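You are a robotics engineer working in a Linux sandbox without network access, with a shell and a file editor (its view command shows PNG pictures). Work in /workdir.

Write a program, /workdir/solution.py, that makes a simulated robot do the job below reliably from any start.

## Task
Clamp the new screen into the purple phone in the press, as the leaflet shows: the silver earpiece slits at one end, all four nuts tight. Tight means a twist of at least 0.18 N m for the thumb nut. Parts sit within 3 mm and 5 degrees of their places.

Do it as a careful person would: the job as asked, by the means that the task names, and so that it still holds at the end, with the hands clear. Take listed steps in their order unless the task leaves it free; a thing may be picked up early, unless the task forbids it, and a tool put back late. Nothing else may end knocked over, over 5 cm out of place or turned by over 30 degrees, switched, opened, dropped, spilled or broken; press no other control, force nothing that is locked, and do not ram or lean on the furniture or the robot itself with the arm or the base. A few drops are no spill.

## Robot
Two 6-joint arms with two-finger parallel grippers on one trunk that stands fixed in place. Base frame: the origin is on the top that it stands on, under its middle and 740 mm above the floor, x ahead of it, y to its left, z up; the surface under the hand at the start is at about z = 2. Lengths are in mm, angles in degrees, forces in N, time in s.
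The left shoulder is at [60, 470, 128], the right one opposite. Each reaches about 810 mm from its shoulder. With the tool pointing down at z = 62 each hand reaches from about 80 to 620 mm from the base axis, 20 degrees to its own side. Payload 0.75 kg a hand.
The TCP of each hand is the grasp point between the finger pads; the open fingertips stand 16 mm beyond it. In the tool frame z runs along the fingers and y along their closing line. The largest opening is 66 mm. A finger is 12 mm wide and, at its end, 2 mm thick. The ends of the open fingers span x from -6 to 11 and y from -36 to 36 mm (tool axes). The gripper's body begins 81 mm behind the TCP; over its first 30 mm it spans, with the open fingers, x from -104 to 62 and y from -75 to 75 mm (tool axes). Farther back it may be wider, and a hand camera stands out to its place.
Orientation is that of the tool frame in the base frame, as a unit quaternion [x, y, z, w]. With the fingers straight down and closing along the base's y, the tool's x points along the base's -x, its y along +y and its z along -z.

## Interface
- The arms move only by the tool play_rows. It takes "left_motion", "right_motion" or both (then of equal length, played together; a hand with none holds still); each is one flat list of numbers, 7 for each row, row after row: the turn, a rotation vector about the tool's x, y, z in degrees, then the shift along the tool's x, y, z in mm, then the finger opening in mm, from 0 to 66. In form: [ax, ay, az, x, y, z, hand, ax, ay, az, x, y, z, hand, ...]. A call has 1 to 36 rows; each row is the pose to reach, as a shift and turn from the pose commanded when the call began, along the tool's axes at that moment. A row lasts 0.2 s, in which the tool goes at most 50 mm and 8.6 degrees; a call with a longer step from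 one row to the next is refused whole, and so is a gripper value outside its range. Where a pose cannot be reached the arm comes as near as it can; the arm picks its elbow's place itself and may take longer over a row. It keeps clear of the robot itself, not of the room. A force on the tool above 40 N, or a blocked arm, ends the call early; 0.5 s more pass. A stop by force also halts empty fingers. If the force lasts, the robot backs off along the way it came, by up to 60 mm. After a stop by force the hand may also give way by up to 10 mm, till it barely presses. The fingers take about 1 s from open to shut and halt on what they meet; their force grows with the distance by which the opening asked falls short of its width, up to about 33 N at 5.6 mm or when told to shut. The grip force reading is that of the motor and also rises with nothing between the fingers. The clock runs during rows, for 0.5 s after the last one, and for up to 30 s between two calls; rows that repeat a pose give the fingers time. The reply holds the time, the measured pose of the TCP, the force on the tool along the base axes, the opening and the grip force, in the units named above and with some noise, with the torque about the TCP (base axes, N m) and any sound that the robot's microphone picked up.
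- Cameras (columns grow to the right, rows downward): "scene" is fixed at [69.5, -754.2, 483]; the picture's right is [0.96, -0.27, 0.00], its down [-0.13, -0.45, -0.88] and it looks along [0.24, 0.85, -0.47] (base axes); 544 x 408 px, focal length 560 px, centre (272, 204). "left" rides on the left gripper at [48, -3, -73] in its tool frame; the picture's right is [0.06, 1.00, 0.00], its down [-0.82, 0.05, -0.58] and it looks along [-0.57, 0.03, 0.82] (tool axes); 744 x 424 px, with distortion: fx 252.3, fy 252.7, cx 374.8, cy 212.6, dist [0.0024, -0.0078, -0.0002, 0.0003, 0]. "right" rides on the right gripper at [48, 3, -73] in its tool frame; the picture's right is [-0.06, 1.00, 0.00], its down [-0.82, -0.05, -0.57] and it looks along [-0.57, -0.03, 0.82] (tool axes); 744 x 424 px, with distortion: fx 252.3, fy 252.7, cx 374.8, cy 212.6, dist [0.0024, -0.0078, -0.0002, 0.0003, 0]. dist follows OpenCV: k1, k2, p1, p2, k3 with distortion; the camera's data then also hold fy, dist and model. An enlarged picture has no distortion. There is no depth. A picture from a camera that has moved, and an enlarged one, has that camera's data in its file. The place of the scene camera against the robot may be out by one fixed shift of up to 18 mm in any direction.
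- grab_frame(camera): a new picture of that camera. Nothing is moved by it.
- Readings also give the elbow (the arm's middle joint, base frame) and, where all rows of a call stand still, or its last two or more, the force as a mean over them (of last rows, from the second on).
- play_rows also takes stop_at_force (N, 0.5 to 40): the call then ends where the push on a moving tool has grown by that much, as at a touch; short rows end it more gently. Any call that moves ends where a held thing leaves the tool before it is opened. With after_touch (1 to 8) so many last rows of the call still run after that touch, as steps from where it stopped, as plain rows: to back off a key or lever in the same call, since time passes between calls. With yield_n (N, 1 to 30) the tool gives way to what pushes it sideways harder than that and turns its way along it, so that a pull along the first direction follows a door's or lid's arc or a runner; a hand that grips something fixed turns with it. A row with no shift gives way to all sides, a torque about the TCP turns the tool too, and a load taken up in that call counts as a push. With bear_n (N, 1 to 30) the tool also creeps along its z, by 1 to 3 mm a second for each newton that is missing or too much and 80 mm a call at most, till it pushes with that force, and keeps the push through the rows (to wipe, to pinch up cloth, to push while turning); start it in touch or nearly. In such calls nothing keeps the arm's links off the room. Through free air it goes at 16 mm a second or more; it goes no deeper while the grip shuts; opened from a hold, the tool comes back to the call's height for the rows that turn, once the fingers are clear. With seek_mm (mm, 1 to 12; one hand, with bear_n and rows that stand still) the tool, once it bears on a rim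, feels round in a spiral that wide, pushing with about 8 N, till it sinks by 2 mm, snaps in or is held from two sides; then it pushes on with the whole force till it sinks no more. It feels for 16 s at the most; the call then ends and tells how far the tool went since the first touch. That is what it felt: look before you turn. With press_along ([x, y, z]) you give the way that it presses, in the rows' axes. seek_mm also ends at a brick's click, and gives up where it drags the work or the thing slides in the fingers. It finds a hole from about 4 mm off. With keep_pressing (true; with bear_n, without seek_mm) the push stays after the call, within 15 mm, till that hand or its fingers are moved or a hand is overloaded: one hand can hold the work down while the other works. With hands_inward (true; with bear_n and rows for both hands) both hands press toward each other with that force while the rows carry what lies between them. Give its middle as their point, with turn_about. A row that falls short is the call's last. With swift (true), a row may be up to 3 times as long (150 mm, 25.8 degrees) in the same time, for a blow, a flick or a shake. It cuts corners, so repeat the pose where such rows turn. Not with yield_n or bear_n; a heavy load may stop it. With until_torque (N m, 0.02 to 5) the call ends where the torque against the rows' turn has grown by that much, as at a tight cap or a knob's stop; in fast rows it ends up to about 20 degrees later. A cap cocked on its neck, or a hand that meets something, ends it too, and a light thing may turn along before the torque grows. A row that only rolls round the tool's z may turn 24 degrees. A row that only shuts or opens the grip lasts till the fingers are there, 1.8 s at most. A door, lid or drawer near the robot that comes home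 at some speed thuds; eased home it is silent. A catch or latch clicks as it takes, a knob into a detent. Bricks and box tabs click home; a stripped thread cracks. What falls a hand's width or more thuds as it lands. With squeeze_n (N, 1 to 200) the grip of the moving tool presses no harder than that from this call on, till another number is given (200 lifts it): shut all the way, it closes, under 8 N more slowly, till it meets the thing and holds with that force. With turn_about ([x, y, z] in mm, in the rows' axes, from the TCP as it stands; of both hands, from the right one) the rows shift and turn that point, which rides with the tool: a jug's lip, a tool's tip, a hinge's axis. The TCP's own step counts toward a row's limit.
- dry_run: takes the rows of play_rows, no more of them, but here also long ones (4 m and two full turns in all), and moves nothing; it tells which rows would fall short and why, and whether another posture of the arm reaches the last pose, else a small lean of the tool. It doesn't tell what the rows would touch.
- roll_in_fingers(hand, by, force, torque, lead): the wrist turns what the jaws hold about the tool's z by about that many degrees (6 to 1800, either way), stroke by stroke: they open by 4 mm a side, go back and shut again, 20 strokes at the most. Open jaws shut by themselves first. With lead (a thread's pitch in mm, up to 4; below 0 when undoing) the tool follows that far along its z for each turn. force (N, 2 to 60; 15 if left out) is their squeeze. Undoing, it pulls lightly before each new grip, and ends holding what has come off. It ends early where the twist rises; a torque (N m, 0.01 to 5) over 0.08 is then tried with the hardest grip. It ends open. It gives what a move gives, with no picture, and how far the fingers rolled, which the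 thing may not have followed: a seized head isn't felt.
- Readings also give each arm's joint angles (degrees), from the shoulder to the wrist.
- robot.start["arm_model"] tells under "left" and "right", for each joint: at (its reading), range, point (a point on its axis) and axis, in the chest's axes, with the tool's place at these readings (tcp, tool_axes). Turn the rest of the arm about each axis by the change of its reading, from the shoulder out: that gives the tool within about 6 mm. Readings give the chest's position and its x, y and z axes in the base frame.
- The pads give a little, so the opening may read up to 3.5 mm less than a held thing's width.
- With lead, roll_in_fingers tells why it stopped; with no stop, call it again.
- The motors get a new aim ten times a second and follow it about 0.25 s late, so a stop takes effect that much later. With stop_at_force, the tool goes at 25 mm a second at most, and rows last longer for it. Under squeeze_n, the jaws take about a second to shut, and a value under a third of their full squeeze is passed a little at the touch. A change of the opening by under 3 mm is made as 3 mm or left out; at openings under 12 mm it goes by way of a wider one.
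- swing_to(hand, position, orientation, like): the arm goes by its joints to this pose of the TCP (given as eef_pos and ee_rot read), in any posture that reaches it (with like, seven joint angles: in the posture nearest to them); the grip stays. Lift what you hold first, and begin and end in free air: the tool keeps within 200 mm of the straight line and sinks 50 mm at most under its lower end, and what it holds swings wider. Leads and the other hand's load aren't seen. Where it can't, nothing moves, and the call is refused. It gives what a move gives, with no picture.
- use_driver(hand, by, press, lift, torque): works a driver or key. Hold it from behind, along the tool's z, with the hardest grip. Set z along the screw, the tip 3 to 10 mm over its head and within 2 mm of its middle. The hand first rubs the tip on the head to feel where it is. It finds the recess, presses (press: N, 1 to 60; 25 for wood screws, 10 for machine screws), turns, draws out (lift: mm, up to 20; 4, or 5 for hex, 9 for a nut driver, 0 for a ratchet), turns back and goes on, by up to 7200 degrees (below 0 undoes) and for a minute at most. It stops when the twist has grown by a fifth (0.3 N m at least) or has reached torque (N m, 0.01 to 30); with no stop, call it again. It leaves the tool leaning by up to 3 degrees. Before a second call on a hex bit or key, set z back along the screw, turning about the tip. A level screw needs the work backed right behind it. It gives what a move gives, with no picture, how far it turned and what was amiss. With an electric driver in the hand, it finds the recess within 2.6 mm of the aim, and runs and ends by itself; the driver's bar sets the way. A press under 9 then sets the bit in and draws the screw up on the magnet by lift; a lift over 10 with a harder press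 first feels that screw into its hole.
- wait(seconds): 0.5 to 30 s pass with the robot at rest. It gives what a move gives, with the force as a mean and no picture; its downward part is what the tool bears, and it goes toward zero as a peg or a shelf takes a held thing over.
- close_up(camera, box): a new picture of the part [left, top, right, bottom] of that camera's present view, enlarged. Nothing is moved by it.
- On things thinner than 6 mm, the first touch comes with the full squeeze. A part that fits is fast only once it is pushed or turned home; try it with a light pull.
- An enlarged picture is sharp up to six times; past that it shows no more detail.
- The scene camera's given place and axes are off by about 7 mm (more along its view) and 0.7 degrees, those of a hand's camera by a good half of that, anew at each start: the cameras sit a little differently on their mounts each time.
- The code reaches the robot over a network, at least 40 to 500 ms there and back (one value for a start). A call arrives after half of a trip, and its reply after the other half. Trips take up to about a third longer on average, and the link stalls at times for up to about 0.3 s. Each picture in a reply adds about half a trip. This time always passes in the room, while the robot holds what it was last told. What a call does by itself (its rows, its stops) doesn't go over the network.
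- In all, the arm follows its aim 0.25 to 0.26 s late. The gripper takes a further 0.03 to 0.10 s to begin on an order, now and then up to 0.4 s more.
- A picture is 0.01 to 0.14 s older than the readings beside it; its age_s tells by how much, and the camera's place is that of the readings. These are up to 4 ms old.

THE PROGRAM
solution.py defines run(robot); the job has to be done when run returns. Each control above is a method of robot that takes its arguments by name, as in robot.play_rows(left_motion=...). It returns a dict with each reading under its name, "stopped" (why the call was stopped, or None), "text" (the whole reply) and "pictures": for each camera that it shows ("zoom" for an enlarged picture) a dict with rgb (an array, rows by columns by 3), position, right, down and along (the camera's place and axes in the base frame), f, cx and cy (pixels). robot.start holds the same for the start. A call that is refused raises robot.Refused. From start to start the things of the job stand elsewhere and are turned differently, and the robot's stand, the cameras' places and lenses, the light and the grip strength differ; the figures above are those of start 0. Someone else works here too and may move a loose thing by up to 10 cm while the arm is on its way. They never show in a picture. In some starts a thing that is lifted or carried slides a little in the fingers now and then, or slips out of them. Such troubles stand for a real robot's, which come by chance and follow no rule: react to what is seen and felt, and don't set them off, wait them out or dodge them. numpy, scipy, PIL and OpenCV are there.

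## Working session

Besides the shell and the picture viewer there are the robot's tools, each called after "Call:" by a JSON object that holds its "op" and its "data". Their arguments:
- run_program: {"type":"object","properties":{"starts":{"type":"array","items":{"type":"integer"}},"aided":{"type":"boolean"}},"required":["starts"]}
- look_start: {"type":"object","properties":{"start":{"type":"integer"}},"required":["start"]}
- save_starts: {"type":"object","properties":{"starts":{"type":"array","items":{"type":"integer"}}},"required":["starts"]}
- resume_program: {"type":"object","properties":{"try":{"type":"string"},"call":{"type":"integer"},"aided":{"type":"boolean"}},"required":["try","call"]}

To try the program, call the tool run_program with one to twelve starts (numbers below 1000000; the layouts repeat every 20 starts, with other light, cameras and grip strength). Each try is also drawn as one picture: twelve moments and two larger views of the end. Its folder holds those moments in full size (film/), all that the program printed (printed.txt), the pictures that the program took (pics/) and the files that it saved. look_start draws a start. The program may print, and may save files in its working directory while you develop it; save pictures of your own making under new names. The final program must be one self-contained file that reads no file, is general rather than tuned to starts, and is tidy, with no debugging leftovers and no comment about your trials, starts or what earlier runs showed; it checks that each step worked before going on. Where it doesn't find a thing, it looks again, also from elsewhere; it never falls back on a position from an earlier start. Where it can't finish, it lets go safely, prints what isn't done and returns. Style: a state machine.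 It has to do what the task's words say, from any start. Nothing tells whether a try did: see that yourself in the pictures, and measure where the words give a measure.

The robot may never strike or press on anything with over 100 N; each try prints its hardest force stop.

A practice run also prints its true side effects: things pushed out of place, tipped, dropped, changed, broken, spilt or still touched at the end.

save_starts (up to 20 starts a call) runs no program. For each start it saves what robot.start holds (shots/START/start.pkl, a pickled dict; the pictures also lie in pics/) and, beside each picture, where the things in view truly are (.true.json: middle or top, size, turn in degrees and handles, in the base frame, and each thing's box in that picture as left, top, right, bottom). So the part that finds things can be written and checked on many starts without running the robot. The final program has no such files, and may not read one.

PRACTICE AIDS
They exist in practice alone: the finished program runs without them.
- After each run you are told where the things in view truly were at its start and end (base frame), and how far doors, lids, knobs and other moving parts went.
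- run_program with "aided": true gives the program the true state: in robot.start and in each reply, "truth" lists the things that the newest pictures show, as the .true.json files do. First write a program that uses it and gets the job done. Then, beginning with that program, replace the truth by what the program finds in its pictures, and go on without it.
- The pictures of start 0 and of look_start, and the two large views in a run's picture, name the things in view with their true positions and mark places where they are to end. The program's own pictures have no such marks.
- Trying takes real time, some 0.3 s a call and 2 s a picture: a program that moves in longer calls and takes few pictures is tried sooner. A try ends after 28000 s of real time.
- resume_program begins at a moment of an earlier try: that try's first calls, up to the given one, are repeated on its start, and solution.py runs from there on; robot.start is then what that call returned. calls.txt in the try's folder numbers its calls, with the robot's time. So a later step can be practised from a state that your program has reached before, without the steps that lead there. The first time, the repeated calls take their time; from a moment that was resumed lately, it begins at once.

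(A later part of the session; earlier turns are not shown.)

```bash
cd /workdir; cat src/a_geom.py src/b_shapes.py src/c_vision.py
```

```text
"""Clamps a new screen into a phone in a screen press, with two arms and their hand cameras.

Lengths are in mm and angles in degrees. A pose is a 4 x 4 matrix. The world frame is the robot's
base frame; a part's frame lies in the middle of its underside (for a corner stop, under its hole).
"""
import copy
import itertools

import cv2
import numpy as np
from scipy.optimize import linear_sum_assignment
from scipy.spatial import cKDTree
from scipy.spatial.transform import Rotation


# ---------------------------------------------------------------------------------------------
# Geometry
# ---------------------------------------------------------------------------------------------

def rx(angle):
    c, s = np.cos(np.radians(angle)), np.sin(np.radians(angle))
    return np.array([[1, 0, 0], [0, c, -s], [0, s, c]])


def ry(angle):
    c, s = np.cos(np.radians(angle)), np.sin(np.radians(angle))
    return np.array([[c, 0, s], [0, 1, 0], [-s, 0, c]])


def rz(angle):
    c, s = np.cos(np.radians(angle)), np.sin(np.radians(angle))
    return np.array([[c, -s, 0], [s, c, 0], [0, 0, 1]])


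def pose(rotation, position):
    result = np.eye(4)
    result[:3, :3], result[:3, 3] = rotation, position
    return result


def flat(x=0.0, y=0.0, z=0.0, yaw=0.0):
    return pose(rz(yaw), (x, y, z))


def inverse(frame):
    return pose(frame[:3, :3].T, -frame[:3, :3].T @ frame[:3, 3])


def apply(frame, points):
    return np.asarray(points) @ frame[:3, :3].T + frame[:3, 3]


def turn_of(vector):
    return cv2.Rodrigues(np.radians(np.asarray(vector, float)))[0]


def vector_of(rotation):
    return Rotation.from_matrix(rotation).as_rotvec(degrees=True)


def nudged(frame, step):
    """The frame turned about its own origin by step[:3] and shifted by step[3:], in outer axes."""
    return pose(turn_of(step[:3]) @ frame[:3, :3], frame[:3, 3] + step[3:])


def gap_between(frame, other):
    """The step that `nudged` needs to take `other` to `frame`."""
    return np.r_[vector_of(frame[:3, :3] @ other[:3, :3].T), frame[:3, 3] - other[:3, 3]]


def raised(frame, height):
    return flat(z=height) @ frame


def withdrawn(hand, distance):
    """A hand's pose moved upward, but square to the line along which its fingers close."""
    return flat(*(distance * unit(UP - hand[2, 1] * hand[:3, 1]))) @ hand


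def yaw_of(frame):
    return np.degrees(np.arctan2(frame[1, 0] - frame[0, 1], frame[0, 0] + frame[1, 1]))


def tilt_of(frame):
    return np.degrees(np.arccos(np.clip(frame[2, 2], -1, 1)))


def levelled(frame):
    return flat(*frame[:3, 3], yaw_of(frame))


def wrapped(angle, period=360.0):
    return (angle + period / 2) % period - period / 2


def unit(vectors):
    return vectors / (np.linalg.norm(vectors, axis=-1, keepdims=True) + 1e-12)


def hand_down(position, yaw, lean=0.0):
    """Tool pose with the fingers down and the camera looking toward yaw; lean tips the fingers that way."""
    return pose(rz(yaw) @ ry(180 - lean), position)


# ---------------------------------------------------------------------------------------------
# Shapes: the edges that a camera can see of a thing, and the solids that hide what lies behind
# ---------------------------------------------------------------------------------------------

UP = np.array([0.0, 0.0, 1.0])


def rounded(length, width, radius, centre=(0, 0), steps=4):
    """Outline of a rectangle with round corners, counter-clockwise."""
    corners = []
    for k, (sx, sy) in enumerate(((1, 1), (-1, 1), (-1, -1), (1, -1))):
        for angle in np.radians(90 * k + np.linspace(0, 90, steps + 1 if radius else 1)):
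            corners.append((sx * (length / 2 - radius) + radius * np.cos(angle),
                            sy * (width / 2 - radius) + radius * np.sin(angle)))
    return np.array(corners) + centre


def polygon(radius, sides, centre=(0, 0)):
    """Outline of a regular polygon with a flat side facing x."""
    angles = (np.arange(sides) + 0.5) * 2 * np.pi / sides
    return radius * np.c_[np.cos(angles), np.sin(angles)] + centre


class Shape:
    """Edge points, each with the normals of its two faces, and convex solids.

    tint, if given, tests the colours just inside and just outside the edges of the top face.
    """

    def __init__(self, middle=(0, 0, 0), tint=None):
        self.middle, self.tint = np.array(middle, float), tint
        self.points, self.tangents, self.faces = np.zeros((0, 3)), np.zeros((0, 3)), np.zeros((0, 2, 3))
        self.line, self.rim_only, self.group = np.zeros(0, bool), np.zeros(0, bool), np.zeros(0, 'U8')
        self.solids = []

    def edge(self, start, end, faces, spacing, group='', line=False, rim_only=False):
        start, end = np.array(start, float), np.array(end, float)
        count = max(1, int(np.linalg.norm(end - start) / spacing))
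        shares = (np.arange(count) + 0.5) / count
        self.points = np.r_[self.points, start + shares[:, None] * (end - start)]
        self.tangents = np.r_[self.tangents, [unit(end - start)] * count]
        self.faces = np.r_[self.faces, [faces] * count]
        self.line = np.r_[self.line, [line] * count]
        self.rim_only = np.r_[self.rim_only, [rim_only] * count]
        self.group = np.r_[self.group, [group] * count]
        return self

    def ring(self, outline, height, spacing, kind='top', group=''):
        """Edges round an outline: a prism's 'top' or 'foot', a 'mark' on it or 'under' it, or a drawn 'line'."""
        for a, b in zip(outline, np.roll(outline, -1, 0)):
            if np.linalg.norm(b - a) > 0.01:
                side = unit(np.array([b[1] - a[1], a[0] - b[0], 0]))
                faces = {'top': (UP, side), 'foot': (-UP, side), 'under': (-UP, -UP)}.get(kind, (UP, UP))
                self.edge((*a, height), (*b, height), faces, spacing, group or kind, line=kind == 'line')
        return self

    def walls(self, outline, bottom, top, spacing, group='wall'):
        """The upright edges of a prism, which count where they are its outline in the picture."""
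        sides = np.roll(outline, -1, 0) - outline
        normals = unit(np.c_[sides[:, 1], -sides[:, 0], 0 * sides[:, 0]])
        for corner, faces in zip(outline, zip(np.roll(normals, 1, 0), normals)):
            self.edge((*corner, bottom), (*corner, top), faces, spacing, group, rim_only=True)
        return self

    def solid(self, outline, bottom, top):
        sides = np.roll(outline, -1, 0) - outline
        normals = unit(np.c_[sides[:, 1], -sides[:, 0], 0 * sides[:, 0]])
        offsets = (normals[:, :2] * outline).sum(1)
        self.solids.append((np.r_[normals, [UP, -UP]], np.r_[offsets, top, -bottom] - 0.05))
        return self

    def prism(self, outline, bottom, top, spacing):
        return self.ring(outline, top, spacing).ring(outline, bottom, spacing, 'foot').solid(outline, bottom, top)

    @property
    def radius(self):
        return np.linalg.norm(self.points - self.middle, axis=1).max()

    def visible_from(self, eye):
        facing = np.einsum('nfk,nk->nf', self.faces, unit(eye - self.points))
        seen = np.where(self.rim_only, facing[:, 0] * facing[:, 1] < 0, facing.max(1) > 0.08)
        seen[seen] = ~hidden(self.points[seen], eye, self.solids)
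        return seen

    def solids_at(self, frame, margin=0.0):
        turned = [(normals @ frame[:3, :3].T, offsets) for normals, offsets in self.solids]
        return [(normals, offsets + normals @ frame[:3, 3] + margin) for normals, offsets in turned]


# ---------------------------------------------------------------------------------------------
# Pictures, and fitting shapes to them
# ---------------------------------------------------------------------------------------------

class Shot:
    """One picture, white-balanced and free of distortion, with the camera's pose in the world."""

    def __init__(self, picture, gain, camera):
        self.f, self.centre = picture['f'], np.array([picture['cx'], picture['cy']])
        rgb = picture['rgb']
        if picture.get('dist') is not None:
            lens = np.array([[self.f, 0, picture['cx']], [0, picture['fy'], picture['cy']], [0, 0, 1]])
            ideal = lens.copy()
            ideal[1, 1] = self.f
            rgb = cv2.undistort(rgb, lens, np.array(picture['dist'], float), None, ideal)
        self.image = cv2.GaussianBlur(rgb.astype(np.float32) * np.float32(gain), (0, 0), 0.7)
        self.size = np.array(rgb.shape[1::-1])
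        self.camera = camera
        self.masked = np.zeros(rgb.shape[:2], np.uint8)
        self.solids = []

    @property
    def eye(self):
        return self.camera[:3, 3]

    def pixels(self, points):
        local = apply(inverse(self.camera), points)
        return self.f * local[..., :2] / np.maximum(local[..., 2:], 1.0) + self.centre

    def on_level(self, pixels, height):
        rays = np.c_[(np.atleast_2d(pixels) - self.centre) / self.f, np.ones(len(np.atleast_2d(pixels)))]
        rays = rays @ self.camera[:3, :3].T
        return self.eye + rays * ((height - self.eye[2]) / np.minimum(rays[:, 2], -1e-3))[:, None]

    def mask(self, corners):
        cv2.fillPoly(self.masked, [np.round(np.clip(corners, -2e4, 2e4)).astype(np.int32)], 1)

    def shows(self, points, margin=4):
        """Which of the points lie in the picture, behind neither a finger nor a known solid."""
        pixels = self.pixels(points)
        shown = ((pixels >= margin) & (pixels < self.size - margin - 1)).all(1)
        column, row = np.round(np.clip(pixels, 0, self.size - 1)).astype(int).T
        return shown & (self.masked[row, column] == 0) & ~hidden(points, self.eye, self.solids)

    def colours(self, pixels):
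        pixels = np.clip(pixels, -1e3, 1e4).astype(np.float32)
        grid = pixels.reshape(len(pixels), -1, 2)
        found = cv2.remap(self.image, grid[..., 0], grid[..., 1], cv2.INTER_LINEAR, borderMode=cv2.BORDER_REPLICATE)
        return found.reshape(*pixels.shape[:-1], 3)

    def from_above(self, middle, half, grain):
        """The level of `middle` seen from straight above, half cells of grain mm to each side of it.

        Returns the picture and which of its cells are known; columns follow x and rows follow y.
        """
        cells = (np.arange(2 * half + 1) - half) * grain
        x, y = np.meshgrid(middle[0] + cells, middle[1] + cells)
        points = np.dstack([x, y, np.full_like(x, middle[2])])
        pixels = self.pixels(points).astype(np.float32).clip(-1e3, 1e4)
        span = grain * self.f / max(apply(inverse(self.camera), middle)[2], 50.0)
        source = cv2.GaussianBlur(self.image, (0, 0), 0.4 * span) if span > 1.5 else self.image
        view = cv2.remap(source, pixels[..., 0], pixels[..., 1], cv2.INTER_LINEAR, borderMode=cv2.BORDER_REPLICATE)
        unknown = cv2.remap(self.masked, pixels[..., 0], pixels[..., 1], cv2.INTER_NEAREST, borderValue=1)
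        return view, (unknown == 0) & (apply(inverse(self.camera), points)[..., 2] > 1)


EDGE_CONTRAST = 12.0


def hidden(points, eye, solids):
    """Which points lie behind one of the convex solids, each given as (normals, offsets)."""
    result = np.zeros(len(points), bool)
    sight = eye - points
    start = points + 0.3 * unit(sight)
    for normals, offsets in solids:
        room, rate = offsets - start @ normals.T, sight @ normals.T
        reach = room / np.where(np.abs(rate) < 1e-9, 1e-9, rate)
        enter = np.where(rate < 0, reach, 0).max(1).clip(0)
        leave = np.where(rate >= 0, reach, 1).min(1).clip(None, 1)
        result |= enter < leave
    return result


class Trace:
    """The edge points of a shape that a shot should show when the shape has a given pose."""

    def __init__(self, shot, shape, frame):
        eye = apply(inverse(frame), shot.eye)
        keep = shape.visible_from(eye)
        keep[keep] = shot.shows(apply(frame, shape.points[keep]))
        self.shot, self.points, self.line = shot, shape.points[keep], shape.line[keep]
        self.group, self.tint = shape.group[keep], shape.tint
        self.pixels = shot.pixels(apply(frame, self.points))
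        along = unit(shot.pixels(apply(frame, self.points + 0.05 * shape.tangents[keep])) - self.pixels)
        self.normals = np.c_[along[:, 1], -along[:, 0]]

    def search(self, reach):
        """Looks across each edge point for the nearest clear edge or bright line."""
        count = len(self.points)
        self.offset, self.found = np.zeros(count), np.zeros(count, bool)
        if not count:
            return self
        steps = np.arange(-reach - 3, reach + 4)
        along = np.c_[-self.normals[:, 1], self.normals[:, 0]]
        across = self.pixels[:, None] + self.normals[:, None] * steps[:, None]
        profile = sum(self.shot.colours(across + side * along[:, None]) for side in (-1.5, 0, 1.5)) / 3
        grey = profile.mean(2)
        response = np.where(self.line[:, None], 2 * grey[:, 2:-2] - grey[:, :-4] - grey[:, 4:],
                            np.linalg.norm(profile[:, 1:-3] - profile[:, 3:-1], axis=2)).clip(0)
        if self.tint:
            response *= self.tint(profile[:, 4:], profile[:, :-4]) | (self.group != 'top')[:, None]
        before, here, after = response[:, :-2], response[:, 1:-1], response[:, 2:]
        steps = steps[3:-3]
        merit = here / (here + 2 * EDGE_CONTRAST) * np.exp(-0.5 * (steps / (0.9 * reach)) ** 2)
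        best = np.argmax(merit * ((here >= before) & (here >= after)), 1)
        a, b, c = (values[np.arange(count), best] for values in (before, here, after))
        self.offset = steps[best] + np.clip(0.5 * (a - c) / np.minimum(a - 2 * b + c, -1e-6), -1, 1)
        self.found = (b > 0.5 * EDGE_CONTRAST) & (b >= a) & (b >= c)
        return self

    def equations(self, frame):
        """Misfit in pixels of each found edge, and its change with a step of the frame."""
        shot, normals = self.shot, self.normals[self.found]
        arms = self.points[self.found] @ frame[:3, :3].T
        local = apply(inverse(shot.camera), arms + frame[:3, 3])
        depth = np.maximum(local[:, 2:], 1.0)
        ideal = local[:, :2] / depth
        misfit = ((shot.f * ideal + shot.centre - self.pixels[self.found]) * normals).sum(1) - self.offset[self.found]
        slope = np.c_[normals, -(normals * ideal).sum(1)] * shot.f / depth @ shot.camera[:3, :3].T
        return misfit, np.c_[np.radians(np.cross(arms, slope)), slope]


class Fit:
    """A shape's pose refined on the edges in some shots; spread tells how far off the guess may be."""

    def __init__(self, shots, shape, guess, spread, start=None, reaches=(8, 4, 2)):
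        self.frame = guess if start is None else start
        prior = np.diag(1 / np.asarray(spread, float) ** 2)
        for reach in reaches:
            traces = [Trace(shot, shape, self.frame).search(reach) for shot in shots]
            for sweep in range(4):
                misfit, slopes = (np.concatenate(part) for part in zip(*(t.equations(self.frame) for t in traces)))
                weight = 1 / (1 + (misfit / max(reach / (1.5 + sweep), 0.5)) ** 2) ** 2
                self.information = slopes.T @ (weight[:, None] * slopes)
                pull = slopes.T @ (weight * misfit) + prior @ gap_between(self.frame, guess)
                self.frame = nudged(self.frame, -np.linalg.solve(self.information + prior, pull))
        traces = [Trace(shot, shape, self.frame).search(2) for shot in shots]
        self.good = np.concatenate([t.found & (np.abs(t.offset) < 1.0) for t in traces])
        self.group = np.concatenate([t.group for t in traces])
        self.count = int(self.good.sum())
        self.quality = self.count / max(len(self.good), 12)
        self.merit = self.count * self.quality
        self.spread = np.sqrt(np.diag(np.linalg.inv(self.information + prior)))

    def share(self, group):
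        chosen = self.group == group
        return self.good[chosen].sum() / max(chosen.sum(), 1)


def match(shot, shape, guesses, radius, grain):
    """Slides each guessed pose level, by up to radius in steps of grain, to where its edges show best.

    Returns (score, pose) for each guess, the best first.
    """
    middle = apply(guesses[0], shape.middle)
    span = int(np.ceil(radius / grain))
    half = int(1.3 * shape.radius / grain) + span + 4
    view, known = shot.from_above(middle, half, grain)
    known = cv2.erode(known.astype(np.uint8), np.ones((3, 3), np.uint8))
    du, dv = (cv2.Sobel(view, cv2.CV_32F, *order) / 4 for order in ((1, 0), (0, 1)))
    uu, vv, uv = (du * du).sum(2), (dv * dv).sum(2), (du * dv).sum(2)
    slopes = np.dstack([uu - vv, 2 * uv]) * (known / (uu + vv + EDGE_CONTRAST ** 2))[..., None]
    slopes, known = (np.lib.stride_tricks.sliding_window_view(a, (2 * span + 1,) * 2, (0, 1)) for a in (slopes, known))

    def on_level(points):
        sight = points - shot.eye
        return (shot.eye + sight * ((middle[2] - shot.eye[2]) / sight[:, 2:]))[:, :2]

    results = []
    for guess in guesses:
        keep = shape.visible_from(apply(inverse(guess), shot.eye)) & ~shape.line
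        keep[keep] = ~hidden(apply(guess, shape.points[keep]), shot.eye, shot.solids)
        spots = on_level(apply(guess, shape.points[keep]))
        along = unit(on_level(apply(guess, shape.points[keep] + 0.05 * shape.tangents[keep])) - spots)
        column, row = (np.round((spots - middle[:2]) / grain).astype(int) + half - span).clip(0, 2 * (half - span)).T
        doubled = np.c_[along[:, 1] ** 2 - along[:, 0] ** 2, -2 * along[:, 0] * along[:, 1]].astype(np.float32)
        votes = np.einsum('nk,nkij->nij', doubled, slopes[row, column]).clip(0)
        scores = (votes ** 2).sum(0) / (0.7 * known[row, column].sum(0) + 0.3 * len(row) + 1)
        best = np.unravel_index(np.argmax(scores), scores.shape)
        stretch = (apply(guess, shape.middle)[2] - shot.eye[2]) / (middle[2] - shot.eye[2])
        results.append((scores[best], flat(*((np.array(best[::-1]) - span) * grain * stretch)) @ guess))
    return sorted(results, key=lambda result: -result[0])
```

```bash
cd /workdir; cat src/d_arm.py
```

```text
# ---------------------------------------------------------------------------------------------
# The arms. A hand's frame has the tool's axes and lies on the roll axis, level with the fingertips.
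# ---------------------------------------------------------------------------------------------

UPPER_ARM, FOREARM, WRIST = np.array([59.5, 0.0, 300.0]), 300.0, 199.75
TIP_BEYOND, TIP_ASIDE, WIDEST = 17.2, 4.2, 66.0
JOINT_LOW, JOINT_HIGH = np.array([-120, -90, 20, -80, 12, -172]), np.array([120, 66, 172, 80, 122, 172])
JOINT_LEVER = np.radians([450, 450, 400, 217, 217, 60])
JOINT_FRICTION = np.array([0.25, 0.66, 0.42, 0.12, 0.22, 0.28])
JOINT_SAG = np.array([0, 0.17, 0.16, 1.0, 1.0, 0])
SIDEWAYS = np.array([1, 0, 0, 1, 0, 1])

# What the readings miss: joint offsets, bending under weight, the hand's turn and shift, the base's tilt.
ERROR_SPREAD = np.r_[1.2, 1.2, 1.2, 2.5, 2.5, 2.5, 0.1, 0.1, 0.3, 0.3, 0.4, 0.4, 0.4, 1.2, 1.2, 1.2, 0.3, 0.3]


class Setback(Exception):
    """A step did not work out, and has to be begun anew."""


def tool_at(q):
    """The TCP's pose, from the shoulder, at the joint angles q."""
    upper = rz(q[0]) @ ry(q[1])
    fore = upper @ ry(q[2])
    axes = fore @ rz(q[3]) @ ry(q[4]) @ rz(q[5])
    return pose(axes, upper @ UPPER_ARM + FOREARM * fore[:, 2] + WRIST * axes[:, 2])


def joints_at(tool):
    """The elbow-up joint angles for a TCP pose; out of reach, the elbow comes out straight."""
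    wrist, upper = tool[:3, 3] - WRIST * tool[:3, 2], np.linalg.norm(UPPER_ARM)
    bend = np.arccos(np.clip((wrist @ wrist - upper ** 2 - FOREARM ** 2) / (2 * upper * FOREARM), -1, 1))
    crank = np.arctan2(UPPER_ARM[0], UPPER_ARM[2])
    rise = np.arctan2(np.hypot(*wrist[:2]), wrist[2]) - np.arctan2(np.sin(bend), upper / FOREARM + np.cos(bend))
    q = np.degrees([np.arctan2(wrist[1], wrist[0]), rise - crank, bend + crank])
    rest = (rz(q[0]) @ ry(q[1] + q[2])).T @ tool[:3, :3]
    pitch = np.arccos(np.clip(rest[2, 2], -1, 1))
    return np.r_[q, np.degrees([np.arctan2(rest[1, 2], rest[0, 2]), pitch, np.arctan2(rest[2, 1], -rest[2, 0])])]


def weight_torques(q):
    """The torque in N m that the arm's weight puts on each joint."""
    (s1, sf, s3, s4), (c1, cf, c3, c4) = (f(np.radians([q[1], q[1] + q[2], q[3], q[4]])) for f in (np.sin, np.cos))
    elbow = 3.44 * sf + 0.7 * (cf * c3 * s4 + sf * c4)
    return np.array([0, 0.94 * c1 + 5.85 * s1 + elbow, elbow, -0.7 * sf * s3 * s4, 0.7 * (sf * c3 * c4 + cf * s4), 0])


def finger_edges(gap):
    """The fingers' edges that the hand's own camera sees, in the hand's frame."""
    shape, faces = Shape(), (-UP, -UP)
    for side in (1, -1):
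        def spot(x, y, z=0.0):
            return np.array([TIP_ASIDE + x, side * (gap / 2 + y), z])
        shape.edge(spot(4.2, -0.065), spot(-4.2, -0.065), faces, 0.8)
        shape.edge(spot(-5.5, 0, -1.5), spot(-17.33, 3.31, -34), faces, 2.0)
        shape.edge(spot(5.23, 2.28, -1.5), spot(9.35, 12.95, -24), faces, 1.5)
    return shape


class Arm:
    """One arm with its gripper and camera, moved by what is known of its errors and its joints' friction."""

    def __init__(self, robot, name):
        self.robot, self.name = robot, name
        self.side = side = 1 if name == 'left' else -1
        self.shoulder = np.array([60.0, 470.0 * side, 128.0])
        axes = [[0.0593 * side, -0.8174, -0.5729], [0.9982, 0.0491 * side, 0.0332 * side], [0, -0.5739, 0.8189]]
        self.lens = pose(Rotation.from_matrix(axes).as_matrix(), (48, -3 * side, -73 - TIP_BEYOND))
        picture = robot.start['pictures'][name]
        self.focal, self.centre = picture['f'], np.array([picture['cx'], picture['cy']])
        self.half_size = np.array(picture['rgb'].shape[1::-1]) / 2
        self.gain = np.full(3, 170.0 / np.percentile(picture['rgb'], 75))
        self.errors = np.zeros(len(ERROR_SPREAD))
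        self.bias, self.trim = np.zeros(6), np.zeros(6)
        self.read(robot.start)
        self.opening, self.aim, self.slack = WIDEST, None, np.zeros(3)

    # The model

    def fixings(self, errors):
        base = pose(turn_of((*errors[16:18], 0)), self.shoulder)
        return base, pose(turn_of(errors[10:13]), errors[13:16] + TIP_BEYOND * UP)

    def hand_at(self, q, errors=None):
        errors = self.errors if errors is None else errors
        base, tips = self.fixings(errors)
        return base @ tool_at(q + errors[:6] + np.r_[0, errors[6:10], 0] * weight_torques(q)) @ tips

    def joints_for(self, hand):
        base, tips = self.fixings(self.errors)
        q = joints_at(inverse(base) @ hand @ inverse(tips)) - self.errors[:6]
        return q - np.r_[0, self.errors[6:10], 0] * weight_torques(q)

    def reaches(self, hand):
        """Whether the pose lies within the joints' ranges, with the wrist well off the shoulder's upright axis."""
        q = self.joints_for(hand)
        wrist = ry(q[1]) @ (UPPER_ARM + FOREARM * ry(q[2])[:, 2])
        return ((q > JOINT_LOW) & (q < JOINT_HIGH)).all() and q[2] + self.errors[2] > 15 and wrist[0] > 100

    @property
    def hand(self):
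        return self.hand_at(self.q)

    def read(self, reply):
        angles = np.delete(reply[self.name + '_joint angles'], 2) * np.where(SIDEWAYS, -self.side, 1)
        self.q = joints_at(pose(tool_at(angles)[:3, :3], reply[self.name + '_eef_pos'] - self.shoulder))
        self.width, self.twist = reply[self.name + '_grip_width'], reply[self.name + '_wrist_torque'][2]
        return reply

    # Moves

    def resting_aim(self, q):
        """The command under which no joint is urged away from q."""
        return q + self.bias - JOINT_SAG * weight_torques(q)

    def take_aim(self):
        """Commands the present pose anew, so that the pose which rows start from is known."""
        aim = self.resting_aim(self.q)
        tool = flat(*self.shoulder) @ tool_at(aim)
        turn = Rotation.from_matrix(tool[:3, :3]).as_quat()
        self.read(self.robot.swing_to(hand=self.name, position=tool[:3, 3].tolist(), orientation=turn.tolist()))
        self.aim = aim

    def play(self, aims, **options):
        """Commands the joint angles one after the other, a row each."""
        if self.aim is None:
            self.take_aim()
        steps = [self.aim]
        for aim in aims:
            leap, winding = gap_between(tool_at(aim), tool_at(steps[-1])), abs(aim[5] - steps[-1][5])
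            parts = int(max(np.linalg.norm(leap[:3]) / 8, np.linalg.norm(leap[3:]) / 46, winding / 8)) + 1
            steps += list(np.linspace(steps[-1], aim, parts + 1)[1:])
        for first in range(1, len(steps), 36):
            shifts = [inverse(tool_at(self.aim)) @ tool_at(aim) for aim in steps[first:first + 36]]
            rows = np.concatenate([np.r_[vector_of(shift[:3, :3]), shift[:3, 3], self.opening] for shift in shifts])
            self.aim = None
            reply = self.read(self.robot.play_rows(**{self.name + '_motion': rows.tolist()}, **options))
            if reply['stopped']:
                raise Setback(f'the {self.name} arm was stopped: {reply["stopped"]}')
            self.aim = steps[first + len(shifts) - 1]
            if 'out of reach' in reply['text']:
                self.take_aim()

    def follow(self, path, free=True):
        """Leads the joints along a path against their friction; in free air it learns from the miss."""
        moving = np.abs(np.array(path) - self.q).max(0) * JOINT_LEVER > 0.2
        path = np.where(moving, path, self.q)
        ways = np.sign(np.diff(path, axis=0, prepend=[self.q]))
        aims = [self.resting_aim(q) + way * JOINT_FRICTION for q, way in zip(path, ways)]
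        self.play(aims + aims[-1:] + [self.resting_aim(path[-1])])
        if free:
            self.bias = np.clip(self.bias + 0.15 * np.clip(path[-1] - self.q, -0.4, 0.4) * moving, -1, 1)

    def straight(self, start, end, pace):
        """The joint path of a straight move between two hand poses, pace mm a row."""
        gap = gap_between(end, start)
        rows = int(max(np.linalg.norm(gap[:3]) / 6, np.linalg.norm(gap[3:]) / pace)) + 1
        return [self.joints_for(nudged(start, gap * share)) for share in np.arange(1, rows + 1) / rows]

    def move(self, hand, pace=15.0, free=True):
        if not self.reaches(hand):
            raise Setback(f'the {self.name} arm cannot reach a pose')
        self.follow(self.straight(self.hand, hand, pace), free)

    def hover(self, hand, within, tries=6):
        """Comes down to a pose, each joint always from the same side, until it is met within so many mm.

        The joints stay loaded, so that `sink` can go on from here without any lost motion.
        """
        if not self.reaches(hand):
            raise Setback(f'the {self.name} arm cannot reach a pose')
        q, top = self.joints_for(hand), self.joints_for(raised(hand, 6))
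        ways = np.sign(q - top + 0.03 * SIDEWAYS)[[5, 1, 2, 3, 4, 5]]
        path = [top - 0.3 * ways * SIDEWAYS] * 2 + [top, (top + q) / 2, q]
        for attempt in range(tries):
            back = np.sign(path[0] - self.q)
            self.play([self.resting_aim(step) + self.trim + way * JOINT_FRICTION
                       for step, way in zip(path, [back, back, ways, ways, ways])])
            self.trim = np.clip(self.trim + max(0.8 / (attempt + 1), 0.35) * np.clip(q - self.q, -0.6, 0.6), -1, 1)
            miss = gap_between(hand, self.hand)
            if np.linalg.norm(miss * (0.5, 0.5, 1, 1, 1, 0.25)) < within * (1 + 0.1 * attempt):
                break
        outward, spot = rz(q[0])[:, 0], tool_at(q)[:3, 3]
        amends = 0.6 * (miss[3:] @ outward * outward + miss[5] * UP)
        easing = np.radians(ways[0] * JOINT_FRICTION[0]) * np.cross(UP, spot)
        self.slack = tool_at(self.aim)[:3, 3] - spot + amends - easing

    def sink(self, hand, pace=3.0):
        """Goes on from a hover to a pose under it, by a pure shift. Returns how far the hand stays over it."""
        start, end = tool_at(self.aim), tool_at(self.joints_for(hand))[:3, 3] + self.slack
        rows = int(np.linalg.norm(end - start[:3, 3]) / pace) + 1
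        self.play([joints_at(pose(start[:3, :3], spot)) for spot in np.linspace(start[:3, 3], end, rows + 1)[1:]])
        return self.hand[2, 3] - hand[2, 3]

    def lower(self, hand, within):
        """Sinks to a pose, and on by what is missing until it is less than `within` over it. Returns that height."""
        extra = -0.4
        while True:
            over = self.sink(raised(hand, -extra)) - extra
            if over < within or extra > 2.5:
                return over
            extra += np.clip(over, 0.8, 1.5)

    def rub(self, hand, shift):
        """Sinks from a hover until something near the pose holds the hand up, and slides on it by a shift."""
        for depth in np.arange(2, 10, 1.5):
            if self.sink(raised(hand, -depth)) > 2.5:
                break
        aim, goal = raised(hand, -depth), self.hand[:2, 3] + shift
        for _ in range(6):
            if np.linalg.norm(goal - self.hand[:2, 3]) > 0.8:
                aim = flat(*(goal - self.hand[:2, 3])) @ aim
                self.sink(aim)

    def wiggle(self, radial, tangential):
        """Circles the command level round its place, so that a part which bears on an edge slides off it."""
        start = tool_at(self.aim)
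        angles = np.radians(np.arange(180, 541, 45))
        circle = np.c_[radial * np.cos(angles), tangential * np.sin(angles), 0 * angles] @ rz(self.q[0]).T
        self.play([joints_at(flat(*step) @ start) for step in (*circle, np.zeros(3))])

    def roll(self, by, pace=22.0, dip=0.0, **options):
        """Dips the hand and turns the wrist alone, pace degrees a row. Returns why it was stopped, or None."""
        if self.aim is None:
            self.take_aim()
        turns = np.linspace(0, by, min(int(abs(by) / pace) + 2, 36))
        rows = [value for turn in turns for value in (0, 0, turn, 0, 0, dip, self.opening)]
        reply = self.read(self.robot.play_rows(**{self.name + '_motion': rows}, **options))
        followed = not reply['stopped'] and 'out of reach' not in reply['text']
        self.aim = joints_at(tool_at(self.aim) @ flat(z=dip, yaw=by)) if followed else None
        return reply['stopped']

    def set_fingers(self, opening, **options):
        """Opens or shuts the fingers, with the arm at ease where it is."""
        self.opening = min(opening, WIDEST)
        if self.aim is None:
            self.read(self.robot.play_rows(**{self.name + '_motion': [0] * 6 + [self.opening]}, **options))
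        else:
            self.play([self.resting_aim(self.q)], **options)

    # Pictures

    def shoot(self, points=None, gap=None):
        """A picture from the hand's camera, enlarged round some points if given; gap is that of the fingers."""
        if points is None:
            picture = self.robot.grab_frame(camera=self.name)['pictures'][self.name]
        else:
            local = apply(inverse(self.hand @ self.lens), points)
            pixels = self.focal * local[:, :2] / np.maximum(local[:, 2:], 20) + self.centre
            low, high = (np.clip(end, 0, 2 * self.half_size) for end in (pixels.min(0), pixels.max(0)))
            half = np.clip(max((high - low) / 2 / self.half_size), 1 / 5, 0.99) * self.half_size
            middle = np.clip((low + high) / 2, half, 2 * self.half_size - half)
            box = np.r_[middle - half, middle + half].clip(0).tolist()
            picture = self.robot.close_up(camera=self.name, box=box)['pictures']['zoom']
        shot = Shot(picture, self.gain, self.hand @ self.lens)
        if gap != 0:
            self.mask_fingers(shot, self.width if gap is None else gap)
        return shot

    def mask_fingers(self, shot, gap):
        outline = np.array([(6, -0.8, 1), (-6, -0.8, 1), (-20.6, 3.2, -40), (13.3, 21.4, -40), (13.3, 50, -40), (6, 2.4, 1)])
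        for side in (1, -1):
            corners = apply(self.hand, (outline + (TIP_ASIDE, gap / 2, 0)) * (1, side, 1))
            near, far, inner, knee, wide, outer = shot.pixels(corners)
            down, out = 12 * (inner - far), 12 * (wide - knee)
            shot.mask([near, far, far + down, knee + out + down, knee + out, knee, outer])

    def find_fingers(self):
        """Finds where the camera truly sits against the fingertips. Returns whether they were seen well."""
        shape = finger_edges(self.width)
        shot = self.shoot(apply(self.hand, [(0, y, z) for y in (-45, 45) for z in (-20, 20)]), gap=0)
        shot.camera = pose(rx(180), (0, 0, 0)) @ self.lens
        guesses = [pose(rx(180), shot.camera[:3, 2] * depth) for depth in np.arange(-24, 25, 1.5)]
        fits = [Fit([shot], shape, guess, (0.4, 0.4, 0.4, 9, 9, 9), reaches=(10, 6, 4, 2))
                for _, guess in match(shot, shape, guesses, 14, 0.5)[:4]]
        best = max(fits, key=lambda fit: fit.count)
        if best.quality > 0.6:
            self.lens = flat(*-(rx(180) @ best.frame[:3, 3])) @ self.lens
        return best.quality > 0.6


def calibrate(arms, sightings, press):
    """Solves for the arms' errors and the press's pose, so that all sightings of the press agree.

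    A sighting is (arm, joint angles, the press's pose in the camera's frame, weights of its six misfits).
    """
    count = len(ERROR_SPREAD)

    def unpack(values):
        errors = {arm.name: values[3 + k * count:3 + (k + 1) * count] for k, arm in enumerate(arms)}
        return flat(*values[:2], press[2, 3], values[2]), errors

    def misfits(values):
        guess, errors = unpack(values)
        return np.concatenate([weights @ gap_between(arm.hand_at(q, errors[arm.name]) @ arm.lens @ seen, guess)
                               for arm, q, seen, weights in sightings])

    values = np.concatenate([[*press[:2, 3], yaw_of(press)]] + [arm.errors for arm in arms])
    prior = np.r_[np.zeros(3), np.tile(ERROR_SPREAD, len(arms)) ** -2]
    for sweep in range(4):
        misfit = misfits(values)
        slopes = np.array([misfits(values + 1e-4 * step) - misfit for step in np.eye(len(values))]).T / 1e-4
        size = np.linalg.norm(misfit.reshape(-1, 6), axis=1)
        trust = np.repeat(1 / (1 + (size / 4) ** 2 * (sweep > 1)), 6)
        normal = slopes.T @ (trust[:, None] * slopes) + np.diag(prior)
        values = values - np.linalg.solve(normal, slopes.T @ (trust * misfit) + prior * values)
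    press, errors = unpack(values)
    for arm in arms:
        arm.errors = errors[arm.name]
    return press
```

```bash
cd /workdir; cat src/e_parts.py
```

```text
# ---------------------------------------------------------------------------------------------
# The press and the parts. The press's frame lies in the middle of its top face, y along its length.
# ---------------------------------------------------------------------------------------------

PRESS_TOP, BOLT_TOP, THREAD_START, NUT_SEAT, PITCH = 18.0, 49.65, 46.6, 41.5, 1.0
CORNERS = ((1, 1), (-1, 1), (-1, -1), (1, -1))
BOLTS = [(46.0 * x, 32.0 * y) for x, y in CORNERS]
PEGS = [(37.8 * x, 70.8 * y) for x, y in CORNERS]
SLIT_AT = 53.9


def press_shape():
    shape = Shape().prism(rounded(129.5, 199.5, 5.3, steps=3), -15.5, -0.7, 6)
    shape.ring(rounded(59.67, 125.46, 6.3, steps=3), 0, 4, 'line')
    for bolt, peg in zip(BOLTS, PEGS):
        shape.ring(polygon(2.08, 10, bolt), BOLT_TOP, 2, 'mark', 'bolt').solid(polygon(2.9, 8, bolt), 0, 48)
        shape.walls(polygon(3.02, 24, bolt), 35, 47.3, 3, 'bolt').ring(rounded(3.73, 3.73, 0, peg), 8.7, 1.5, 'mark', 'peg')
    return shape


def bolt_shape():
    """A bolt's end: its flat tip, the shank's outline and the far side of the round shoulder between them."""
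    shape = Shape((0, 0, BOLT_TOP)).ring(polygon(2.08, 20), BOLT_TOP, 1, 'mark').walls(polygon(3.02, 24), 42.5, 47.3, 0.7)
    shoulder = polygon(2.75, 24)
    for a, b in zip(shoulder, np.roll(shoulder, -1, 0)):
        shape.edge((*a, 48.6), (*b, 48.6), [unit(np.r_[-(a + b), -1])] * 2, 1)
    return shape


def stop_shape():
    outline = np.array([(7.0, 7), (-20, 7), (-20, -7), (-7, -7), (-7, -20), (7, -20)])
    shape = Shape((-6.5, -6.5, 11)).ring(outline, 11, 1.5).ring(outline, 0, 3, 'foot')
    shape.ring(rounded(6.63, 6.63, 0), 11, 1.5, 'mark')
    return shape.solid(rounded(27, 14, 0, (-6.5, 0)), 0, 11).solid(rounded(14, 27, 0, (0, -6.5)), 0, 11)


def purple_edge(inside, outside):
    return inside @ (0.5, -1, 0.5) > np.maximum(outside @ (0.5, -1, 0.5), 0) + 3


def slab_shape(length, width, height, radius, colour):
    outline = rounded(length, width, radius)
    shape = Shape((0, 0, height), lambda inside, outside: colour(inside)).ring(outline, height, 3)
    return shape.ring(outline, 0, 20, 'under').solid(outline, 0, height - 0.1)


def phone_shape():
    outline = rounded(126.65, 60.35, 7.8)
    shape = Shape((0, 0, 6.6), purple_edge).ring(outline, 6.6, 3).ring(outline, 0, 20, 'under').solid(outline, 0, 4.8)
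    shape.ring(rounded(65.46, 43.3, 2, (-6.95, 0), 1), 5.27, 3, 'mark')
    shape.ring(rounded(10.7, 25.5, 0.5, (53.1, 0), 1), 5, 3, 'mark')
    return shape.ring(rounded(4.3, 17.8, 1.9, (53.7, 0), 2), 5, 2, 'mark', 'slit')


def screen_shape():
    return slab_shape(122, 56.26, 2.95, 5.8, dark).ring(rounded(4.2, 18.4, 2, (SLIT_AT, 0), 2), 2.95, 2, 'mark', 'slit')


def plate_shape():
    outline, knob = rounded(120, 116, 0), polygon(16, 24)
    shape = Shape((0, 0, 10)).ring(outline, 10, 5).ring(outline, 0, 5, 'foot')
    for x, y in BOLTS:
        shape.ring(polygon(4.2, 12, (y, x)), 10, 3, 'mark')
    return shape.ring(knob, 33.5, 4).ring(knob, 19, 4, 'foot').solid(knob, 19, 33.5)


def ring_shape(radius, sides, bottom, top, hole):
    outline = polygon(radius, sides)
    shape = Shape((0, 0, top)).prism(outline, bottom, top, 1.3).walls(outline, bottom + 1, top - 1, 2)
    return shape.ring(polygon(hole, 20), top, 2, 'mark').ring(polygon(hole, 20), 0, 2, 'under')


def nut_shape():
    boss = polygon(7, 24)
    return ring_shape(13, 12, 4, 14, 3.35).ring(boss, 0, 2, 'foot').walls(boss, 0, 4, 2).solid(boss, 0, 4)


def yellow(view):
    red, green, blue = cv2.split(view)
    return (blue < 0.5 * red) & (green > 0.55 * red) & (red > 60)


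def red(view):
    return (view[..., 0] > 1.8 * view[..., 1]) & (view[..., 0] > 50)


def blue(view):
    return (view[..., 2] > 1.6 * view[..., 0]) & (view[..., 2] > 60)


def dark(view):
    return view.max(2) < 100


def pierced(view):
    """Small dark spots in something white."""
    filled = cv2.morphologyEx(view[..., 2], cv2.MORPH_CLOSE, np.ones((7, 7), np.uint8))
    return (filled > 135) & (view[..., 2] < 0.62 * filled)


class Kind:
    """One kind of part: how it looks, how it is held and where it goes.

    sign: (test of the colour, height, least and most area) of the patch by which it is spotted.
    period: the turn after which it fits its place again.
    holds: (x, y, yaw) of the grips; tips: how far over its underside the fingertips go.
    places: its poses in the press; entry: how far over its place it meets what guides it.
    floor: how far over its place the fingertips have to stay; from there it drops in.
    falls: the rotations, other than upright, in which it may come to rest.
    """

    def __init__(self, name, shape, sign, period, holds, width, tips, places, entry,
                 squeeze=20, lean=20, floor=0, falls=()):
        self.name, self.shape, self.sign, self.period, self.falls = name, shape, sign, period, falls
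        self.width, self.tips, self.places, self.entry, self.squeeze = width, tips, places, entry, squeeze
        self.height, self.floor = shape.points[:, 2].max(), floor
        self.grips = [(hand_down((x, y, tips + 0.12 * max(abs(tilt) - 4, 0)), yaw, tilt) @ flat(x=-3),
                       0.2 * abs(tilt) + 4 * (abs(x) > 10))
                      for x, y, yaw in holds for tilt in (0, 4, -4, 10, -10, 20, -20, 30, -30) if abs(tilt) <= lean]

    def turned(self, frame, yaw):
        """The frame turned about the upright line through the middle of the shape."""
        middle = apply(frame, self.shape.middle)
        return flat(*middle, yaw) @ flat(*-middle) @ frame

    def resting(self, rotation, spot):
        """The pose in which the part, turned by a rotation, has its middle over a spot and rests on its level."""
        lowest = min((self.shape.points @ rotation[2]).min(), 0)
        return pose(rotation, spot - (*(rotation @ self.shape.middle)[:2], lowest))

    def squashed(self, width):
        """The same kind, as it looks when the fingers squash it to a width."""
        kind, shape = copy.copy(self), copy.copy(self.shape)
        kind.shape, shape.points = shape, shape.points * (1, width / self.width, 1)
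        return kind

    def box(self, frame, margin):
        """The corners of a box round the part."""
        low, high = self.shape.points.min(0), self.shape.points.max(0)
        return apply(frame, list(itertools.product(*zip(low - (margin, margin, 0), high + (margin, margin, 0)))))

    def spans(self, frame, points, margin=0):
        """Which points lie over or under the part in a pose."""
        outline, spots = (apply(inverse(levelled(frame)), them)[..., :2] for them in (apply(frame, self.shape.points), points))
        return ((spots > outline.min(0) - margin) & (spots < outline.max(0) + margin)).all(-1)

    def misplacement(self, frame, goal):
        """How far a pose is off a goal: sideways, in height, in tilt and in turn."""
        gap = inverse(goal) @ frame
        turn = abs(wrapped(yaw_of(gap), self.period)) * (self.period > 90)
        return np.array([np.linalg.norm(gap[:2, 3]), gap[2, 3], tilt_of(gap), turn])


ACROSS = [(x, 0, yaw) for x in (0, 25, -25) for yaw in (0, 180)]
ALL_ROUND = [(0, 0, yaw) for yaw in range(0, 360, 30)]
STOP = Kind('corner stop', stop_shape(), (yellow, 11, 200, 2200), 360,
            [(0, -6.5, 0), (0, -6.5, 180), (-6.5, 0, 90), (-6.5, 0, 270)], 27, 3.0,
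            [flat(*peg, 0, 90 * k) for k, peg in enumerate(PEGS)], 9.0, lean=30)
BASE_PAD = Kind('base pad', slab_shape(124.7, 58.85, 4.3, 6.8, red), (red, 10, 4500, 12000), 180,
                ACROSS, 59, 1.2, [flat(yaw=-90)], 11.0, squeeze=14, lean=10)
PHONE = Kind('phone', phone_shape(), (dark, 8, 1700, 4200), 360,
             ACROSS, 60, 1.8, [flat(z=5, yaw=-90)], 6.0, squeeze=30, lean=10)
SCREEN = Kind('screen', screen_shape(), (dark, 10, 3500, 11000), 360,
              ACROSS, 56.5, 0.6, [flat(z=10.5, yaw=-90)], 2.5, squeeze=14, lean=4, floor=2.5)
TOP_PAD = Kind('top pad', slab_shape(120.3, 56, 6.9, 6.8, blue), (blue, 10, 4500, 12000), 180,
               ACROSS, 56, 2.0, [flat(z=13.5, yaw=-90)], 4.5, squeeze=14)
PLATE = Kind('pressure plate', plate_shape(), (dark, 32, 550, 1900), 180,
             ALL_ROUND, 32, 20.0, [flat(z=20.3, yaw=-90)], BOLT_TOP - 20.3, squeeze=30)
SPACER = Kind('spacer', ring_shape(9, 20, 0, 10, 3.64), (pierced, 12, 8, 110), 30,
              ALL_ROUND, 18, 2.0, [flat(*bolt, 31.5) for bolt in BOLTS], BOLT_TOP - 31.5, floor=4.5, falls=(rx(90),))
NUT = Kind('thumb nut', nut_shape(), STOP.sign, 30,
           ALL_ROUND, 25, 2.5, [flat(*bolt, THREAD_START) for bolt in BOLTS], BOLT_TOP - THREAD_START,
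           squeeze=30, falls=[rx(tilt) for tilt in range(30, 181, 30)])
SLABS = (BASE_PAD, PHONE, SCREEN, TOP_PAD)
LEAFLET_ORDER = (STOP, *SLABS, PLATE, SPACER, NUT)
PRESS, BOLT = press_shape(), bolt_shape()
RIM = Shape((0, 0, 8)).ring(rounded(123.9, 58.36, 6.8), 8, 3, 'line')
SLIT = Shape((SLIT_AT, 0, 8.45)).ring(rounded(4.2, 18.4, 2, (SLIT_AT, 0), 2), 8.45, 1.5, 'mark')


class Part:
    """A part that has been found. Once it is in the press, its frame is kept in the press's frame."""

    def __init__(self, kind, frame):
        self.kind, self.frame, self.place = kind, frame, None
        self.tries, self.inspected = 0, False

    @property
    def stance(self):
        """The pose that grips refer to: level, unless the part clearly leans on something."""
        return self.frame if np.radians(tilt_of(self.frame)) * self.kind.shape.radius > 3 else levelled(self.frame)

    @property
    def fallen(self):
        return tilt_of(self.frame) > (13 if self.kind in SLABS else 25 if self.kind.falls else 180)

    def frame_in(self, press):
        return self.frame if self.place is None else press @ self.frame

    def covers(self, spot, press, margin):
        return self.kind.spans(self.frame_in(press), spot, margin)


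def slit_shows(shot, shape, frame):
    """1 if the bright earpiece slit shows where a pose has it, -1 if it does not, 0 if that end is hidden."""
    level = shape.points[shape.group == 'slit'][0, 2]
    spots = apply(frame, [(SLIT_AT + 1.5 * x, y, level) for x in range(-5, 6) for y in (-5, 0, 5)])
    grey = shot.colours(shot.pixels(spots)).reshape(11, 9).mean(1)
    if (grey[3:-3] - np.maximum(grey[:-6], grey[6:])).max() > 60:
        return 1
    return -int(shot.shows(spots[9:-9]).all())


def locate(shot, kind, guess, radius, turn, spread=(4, 4, 6, 4, 4, 4)):
    """Finds a part within radius and turn of a guess. Returns the best fit, which may be a poor one."""
    shape, small = kind.shape, kind.shape.radius < 30
    step = 6 if small else 3
    reach = min(turn, kind.period / 2 if tilt_of(guess) < 25 else 180)
    guesses = [kind.turned(guess, yaw) for yaw in step * np.arange(-(reach // step), reach // step + 1)]
    matches = match(shot, shape, guesses, radius, 0.6 if small else 1.2)
    starts = [frame for _, frame in matches[:3]] + [guess]
    best = max((Fit([shot], shape, start, spread) for start in starts), key=lambda fit: fit.merit)
    if 'slit' in shape.group:
        other = kind.turned(best.frame, 180)
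        if slit_shows(shot, shape, other) > slit_shows(shot, shape, best.frame):
            return Fit([shot], shape, other, spread)
    return best


def locate_leaning(shots, kind, guess):
    """The best fit of a slab in shots from several sides; it may lean far out of the guessed pose."""
    leans = [rx(roll) for roll in (0, 35, -35, 55, -55, 75, -75)] + [ry(35), ry(-35)]
    starts = [guess @ pose(lean, (0, 0, 0)) for lean in leans]
    fits = [Fit(shots, kind.shape, start, (30, 30, 10, 20, 20, 20), reaches=(24, 16, 12, 8, 4, 2)) for start in starts]
    return max(fits + [Fit(shots, kind.shape, guess, (4, 4, 6, 8, 8, 8))], key=lambda fit: fit.merit)


def locate_press(shot, guess):
    """The best fit of the press near a guess whose height is well known."""
    starts = (guess, match(shot, PRESS, [guess], 10, 1.0)[0][1])
    fits = [Fit([shot], PRESS, guess, (0.3, 0.3, 0.6, 3, 3, 0.4), start, reaches)
            for start in starts for reaches in ((3, 2, 2), (8, 4, 2))]
    return max(fits, key=lambda fit: fit.count - 5 * (fit.frame[2, 3] - guess[2, 3]) ** 2)


def search_press(shot, guess, radius, turn, rise, accept):
    """The first accepted fit of the press within radius, turn and rise of a guess, or None."""
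    guesses = [guess @ flat(z=z, yaw=yaw) for z in range(-rise, rise + 1, 12) for yaw in range(-turn, turn + 1, 4)]
    fits = (Fit([shot], PRESS, start, (4, 4, 4, 20, 20, 20), reaches=(10, 6, 4, 2))
            for _, start in match(shot, PRESS, guesses, radius, 3)[:10])
    return next(filter(accept, fits), None)


def screen_seat(shot, phone):
    """Whether the screen lies within the phone's rim, and else the shift that should bring it there."""
    rim = Fit([shot], RIM, phone, (0.3, 0.3, 1, 2, 2, 0.5), reaches=(10, 6, 4, 2))
    slit = Fit([shot], SLIT, match(shot, SLIT, [rim.frame], 10, 0.4)[0][1], (0.01, 0.01, 0.01, 3, 3, 0.01))
    offset = (inverse(rim.frame) @ slit.frame)[:2, 3] + (0.5, 0)
    seated = rim.quality > 0.8 and slit.quality > 0.7 and (np.abs(offset) < (1.2, 0.9)).all()
    return seated, -phone[:2, :2] @ (offset + 1.5 * np.sign(offset))
```

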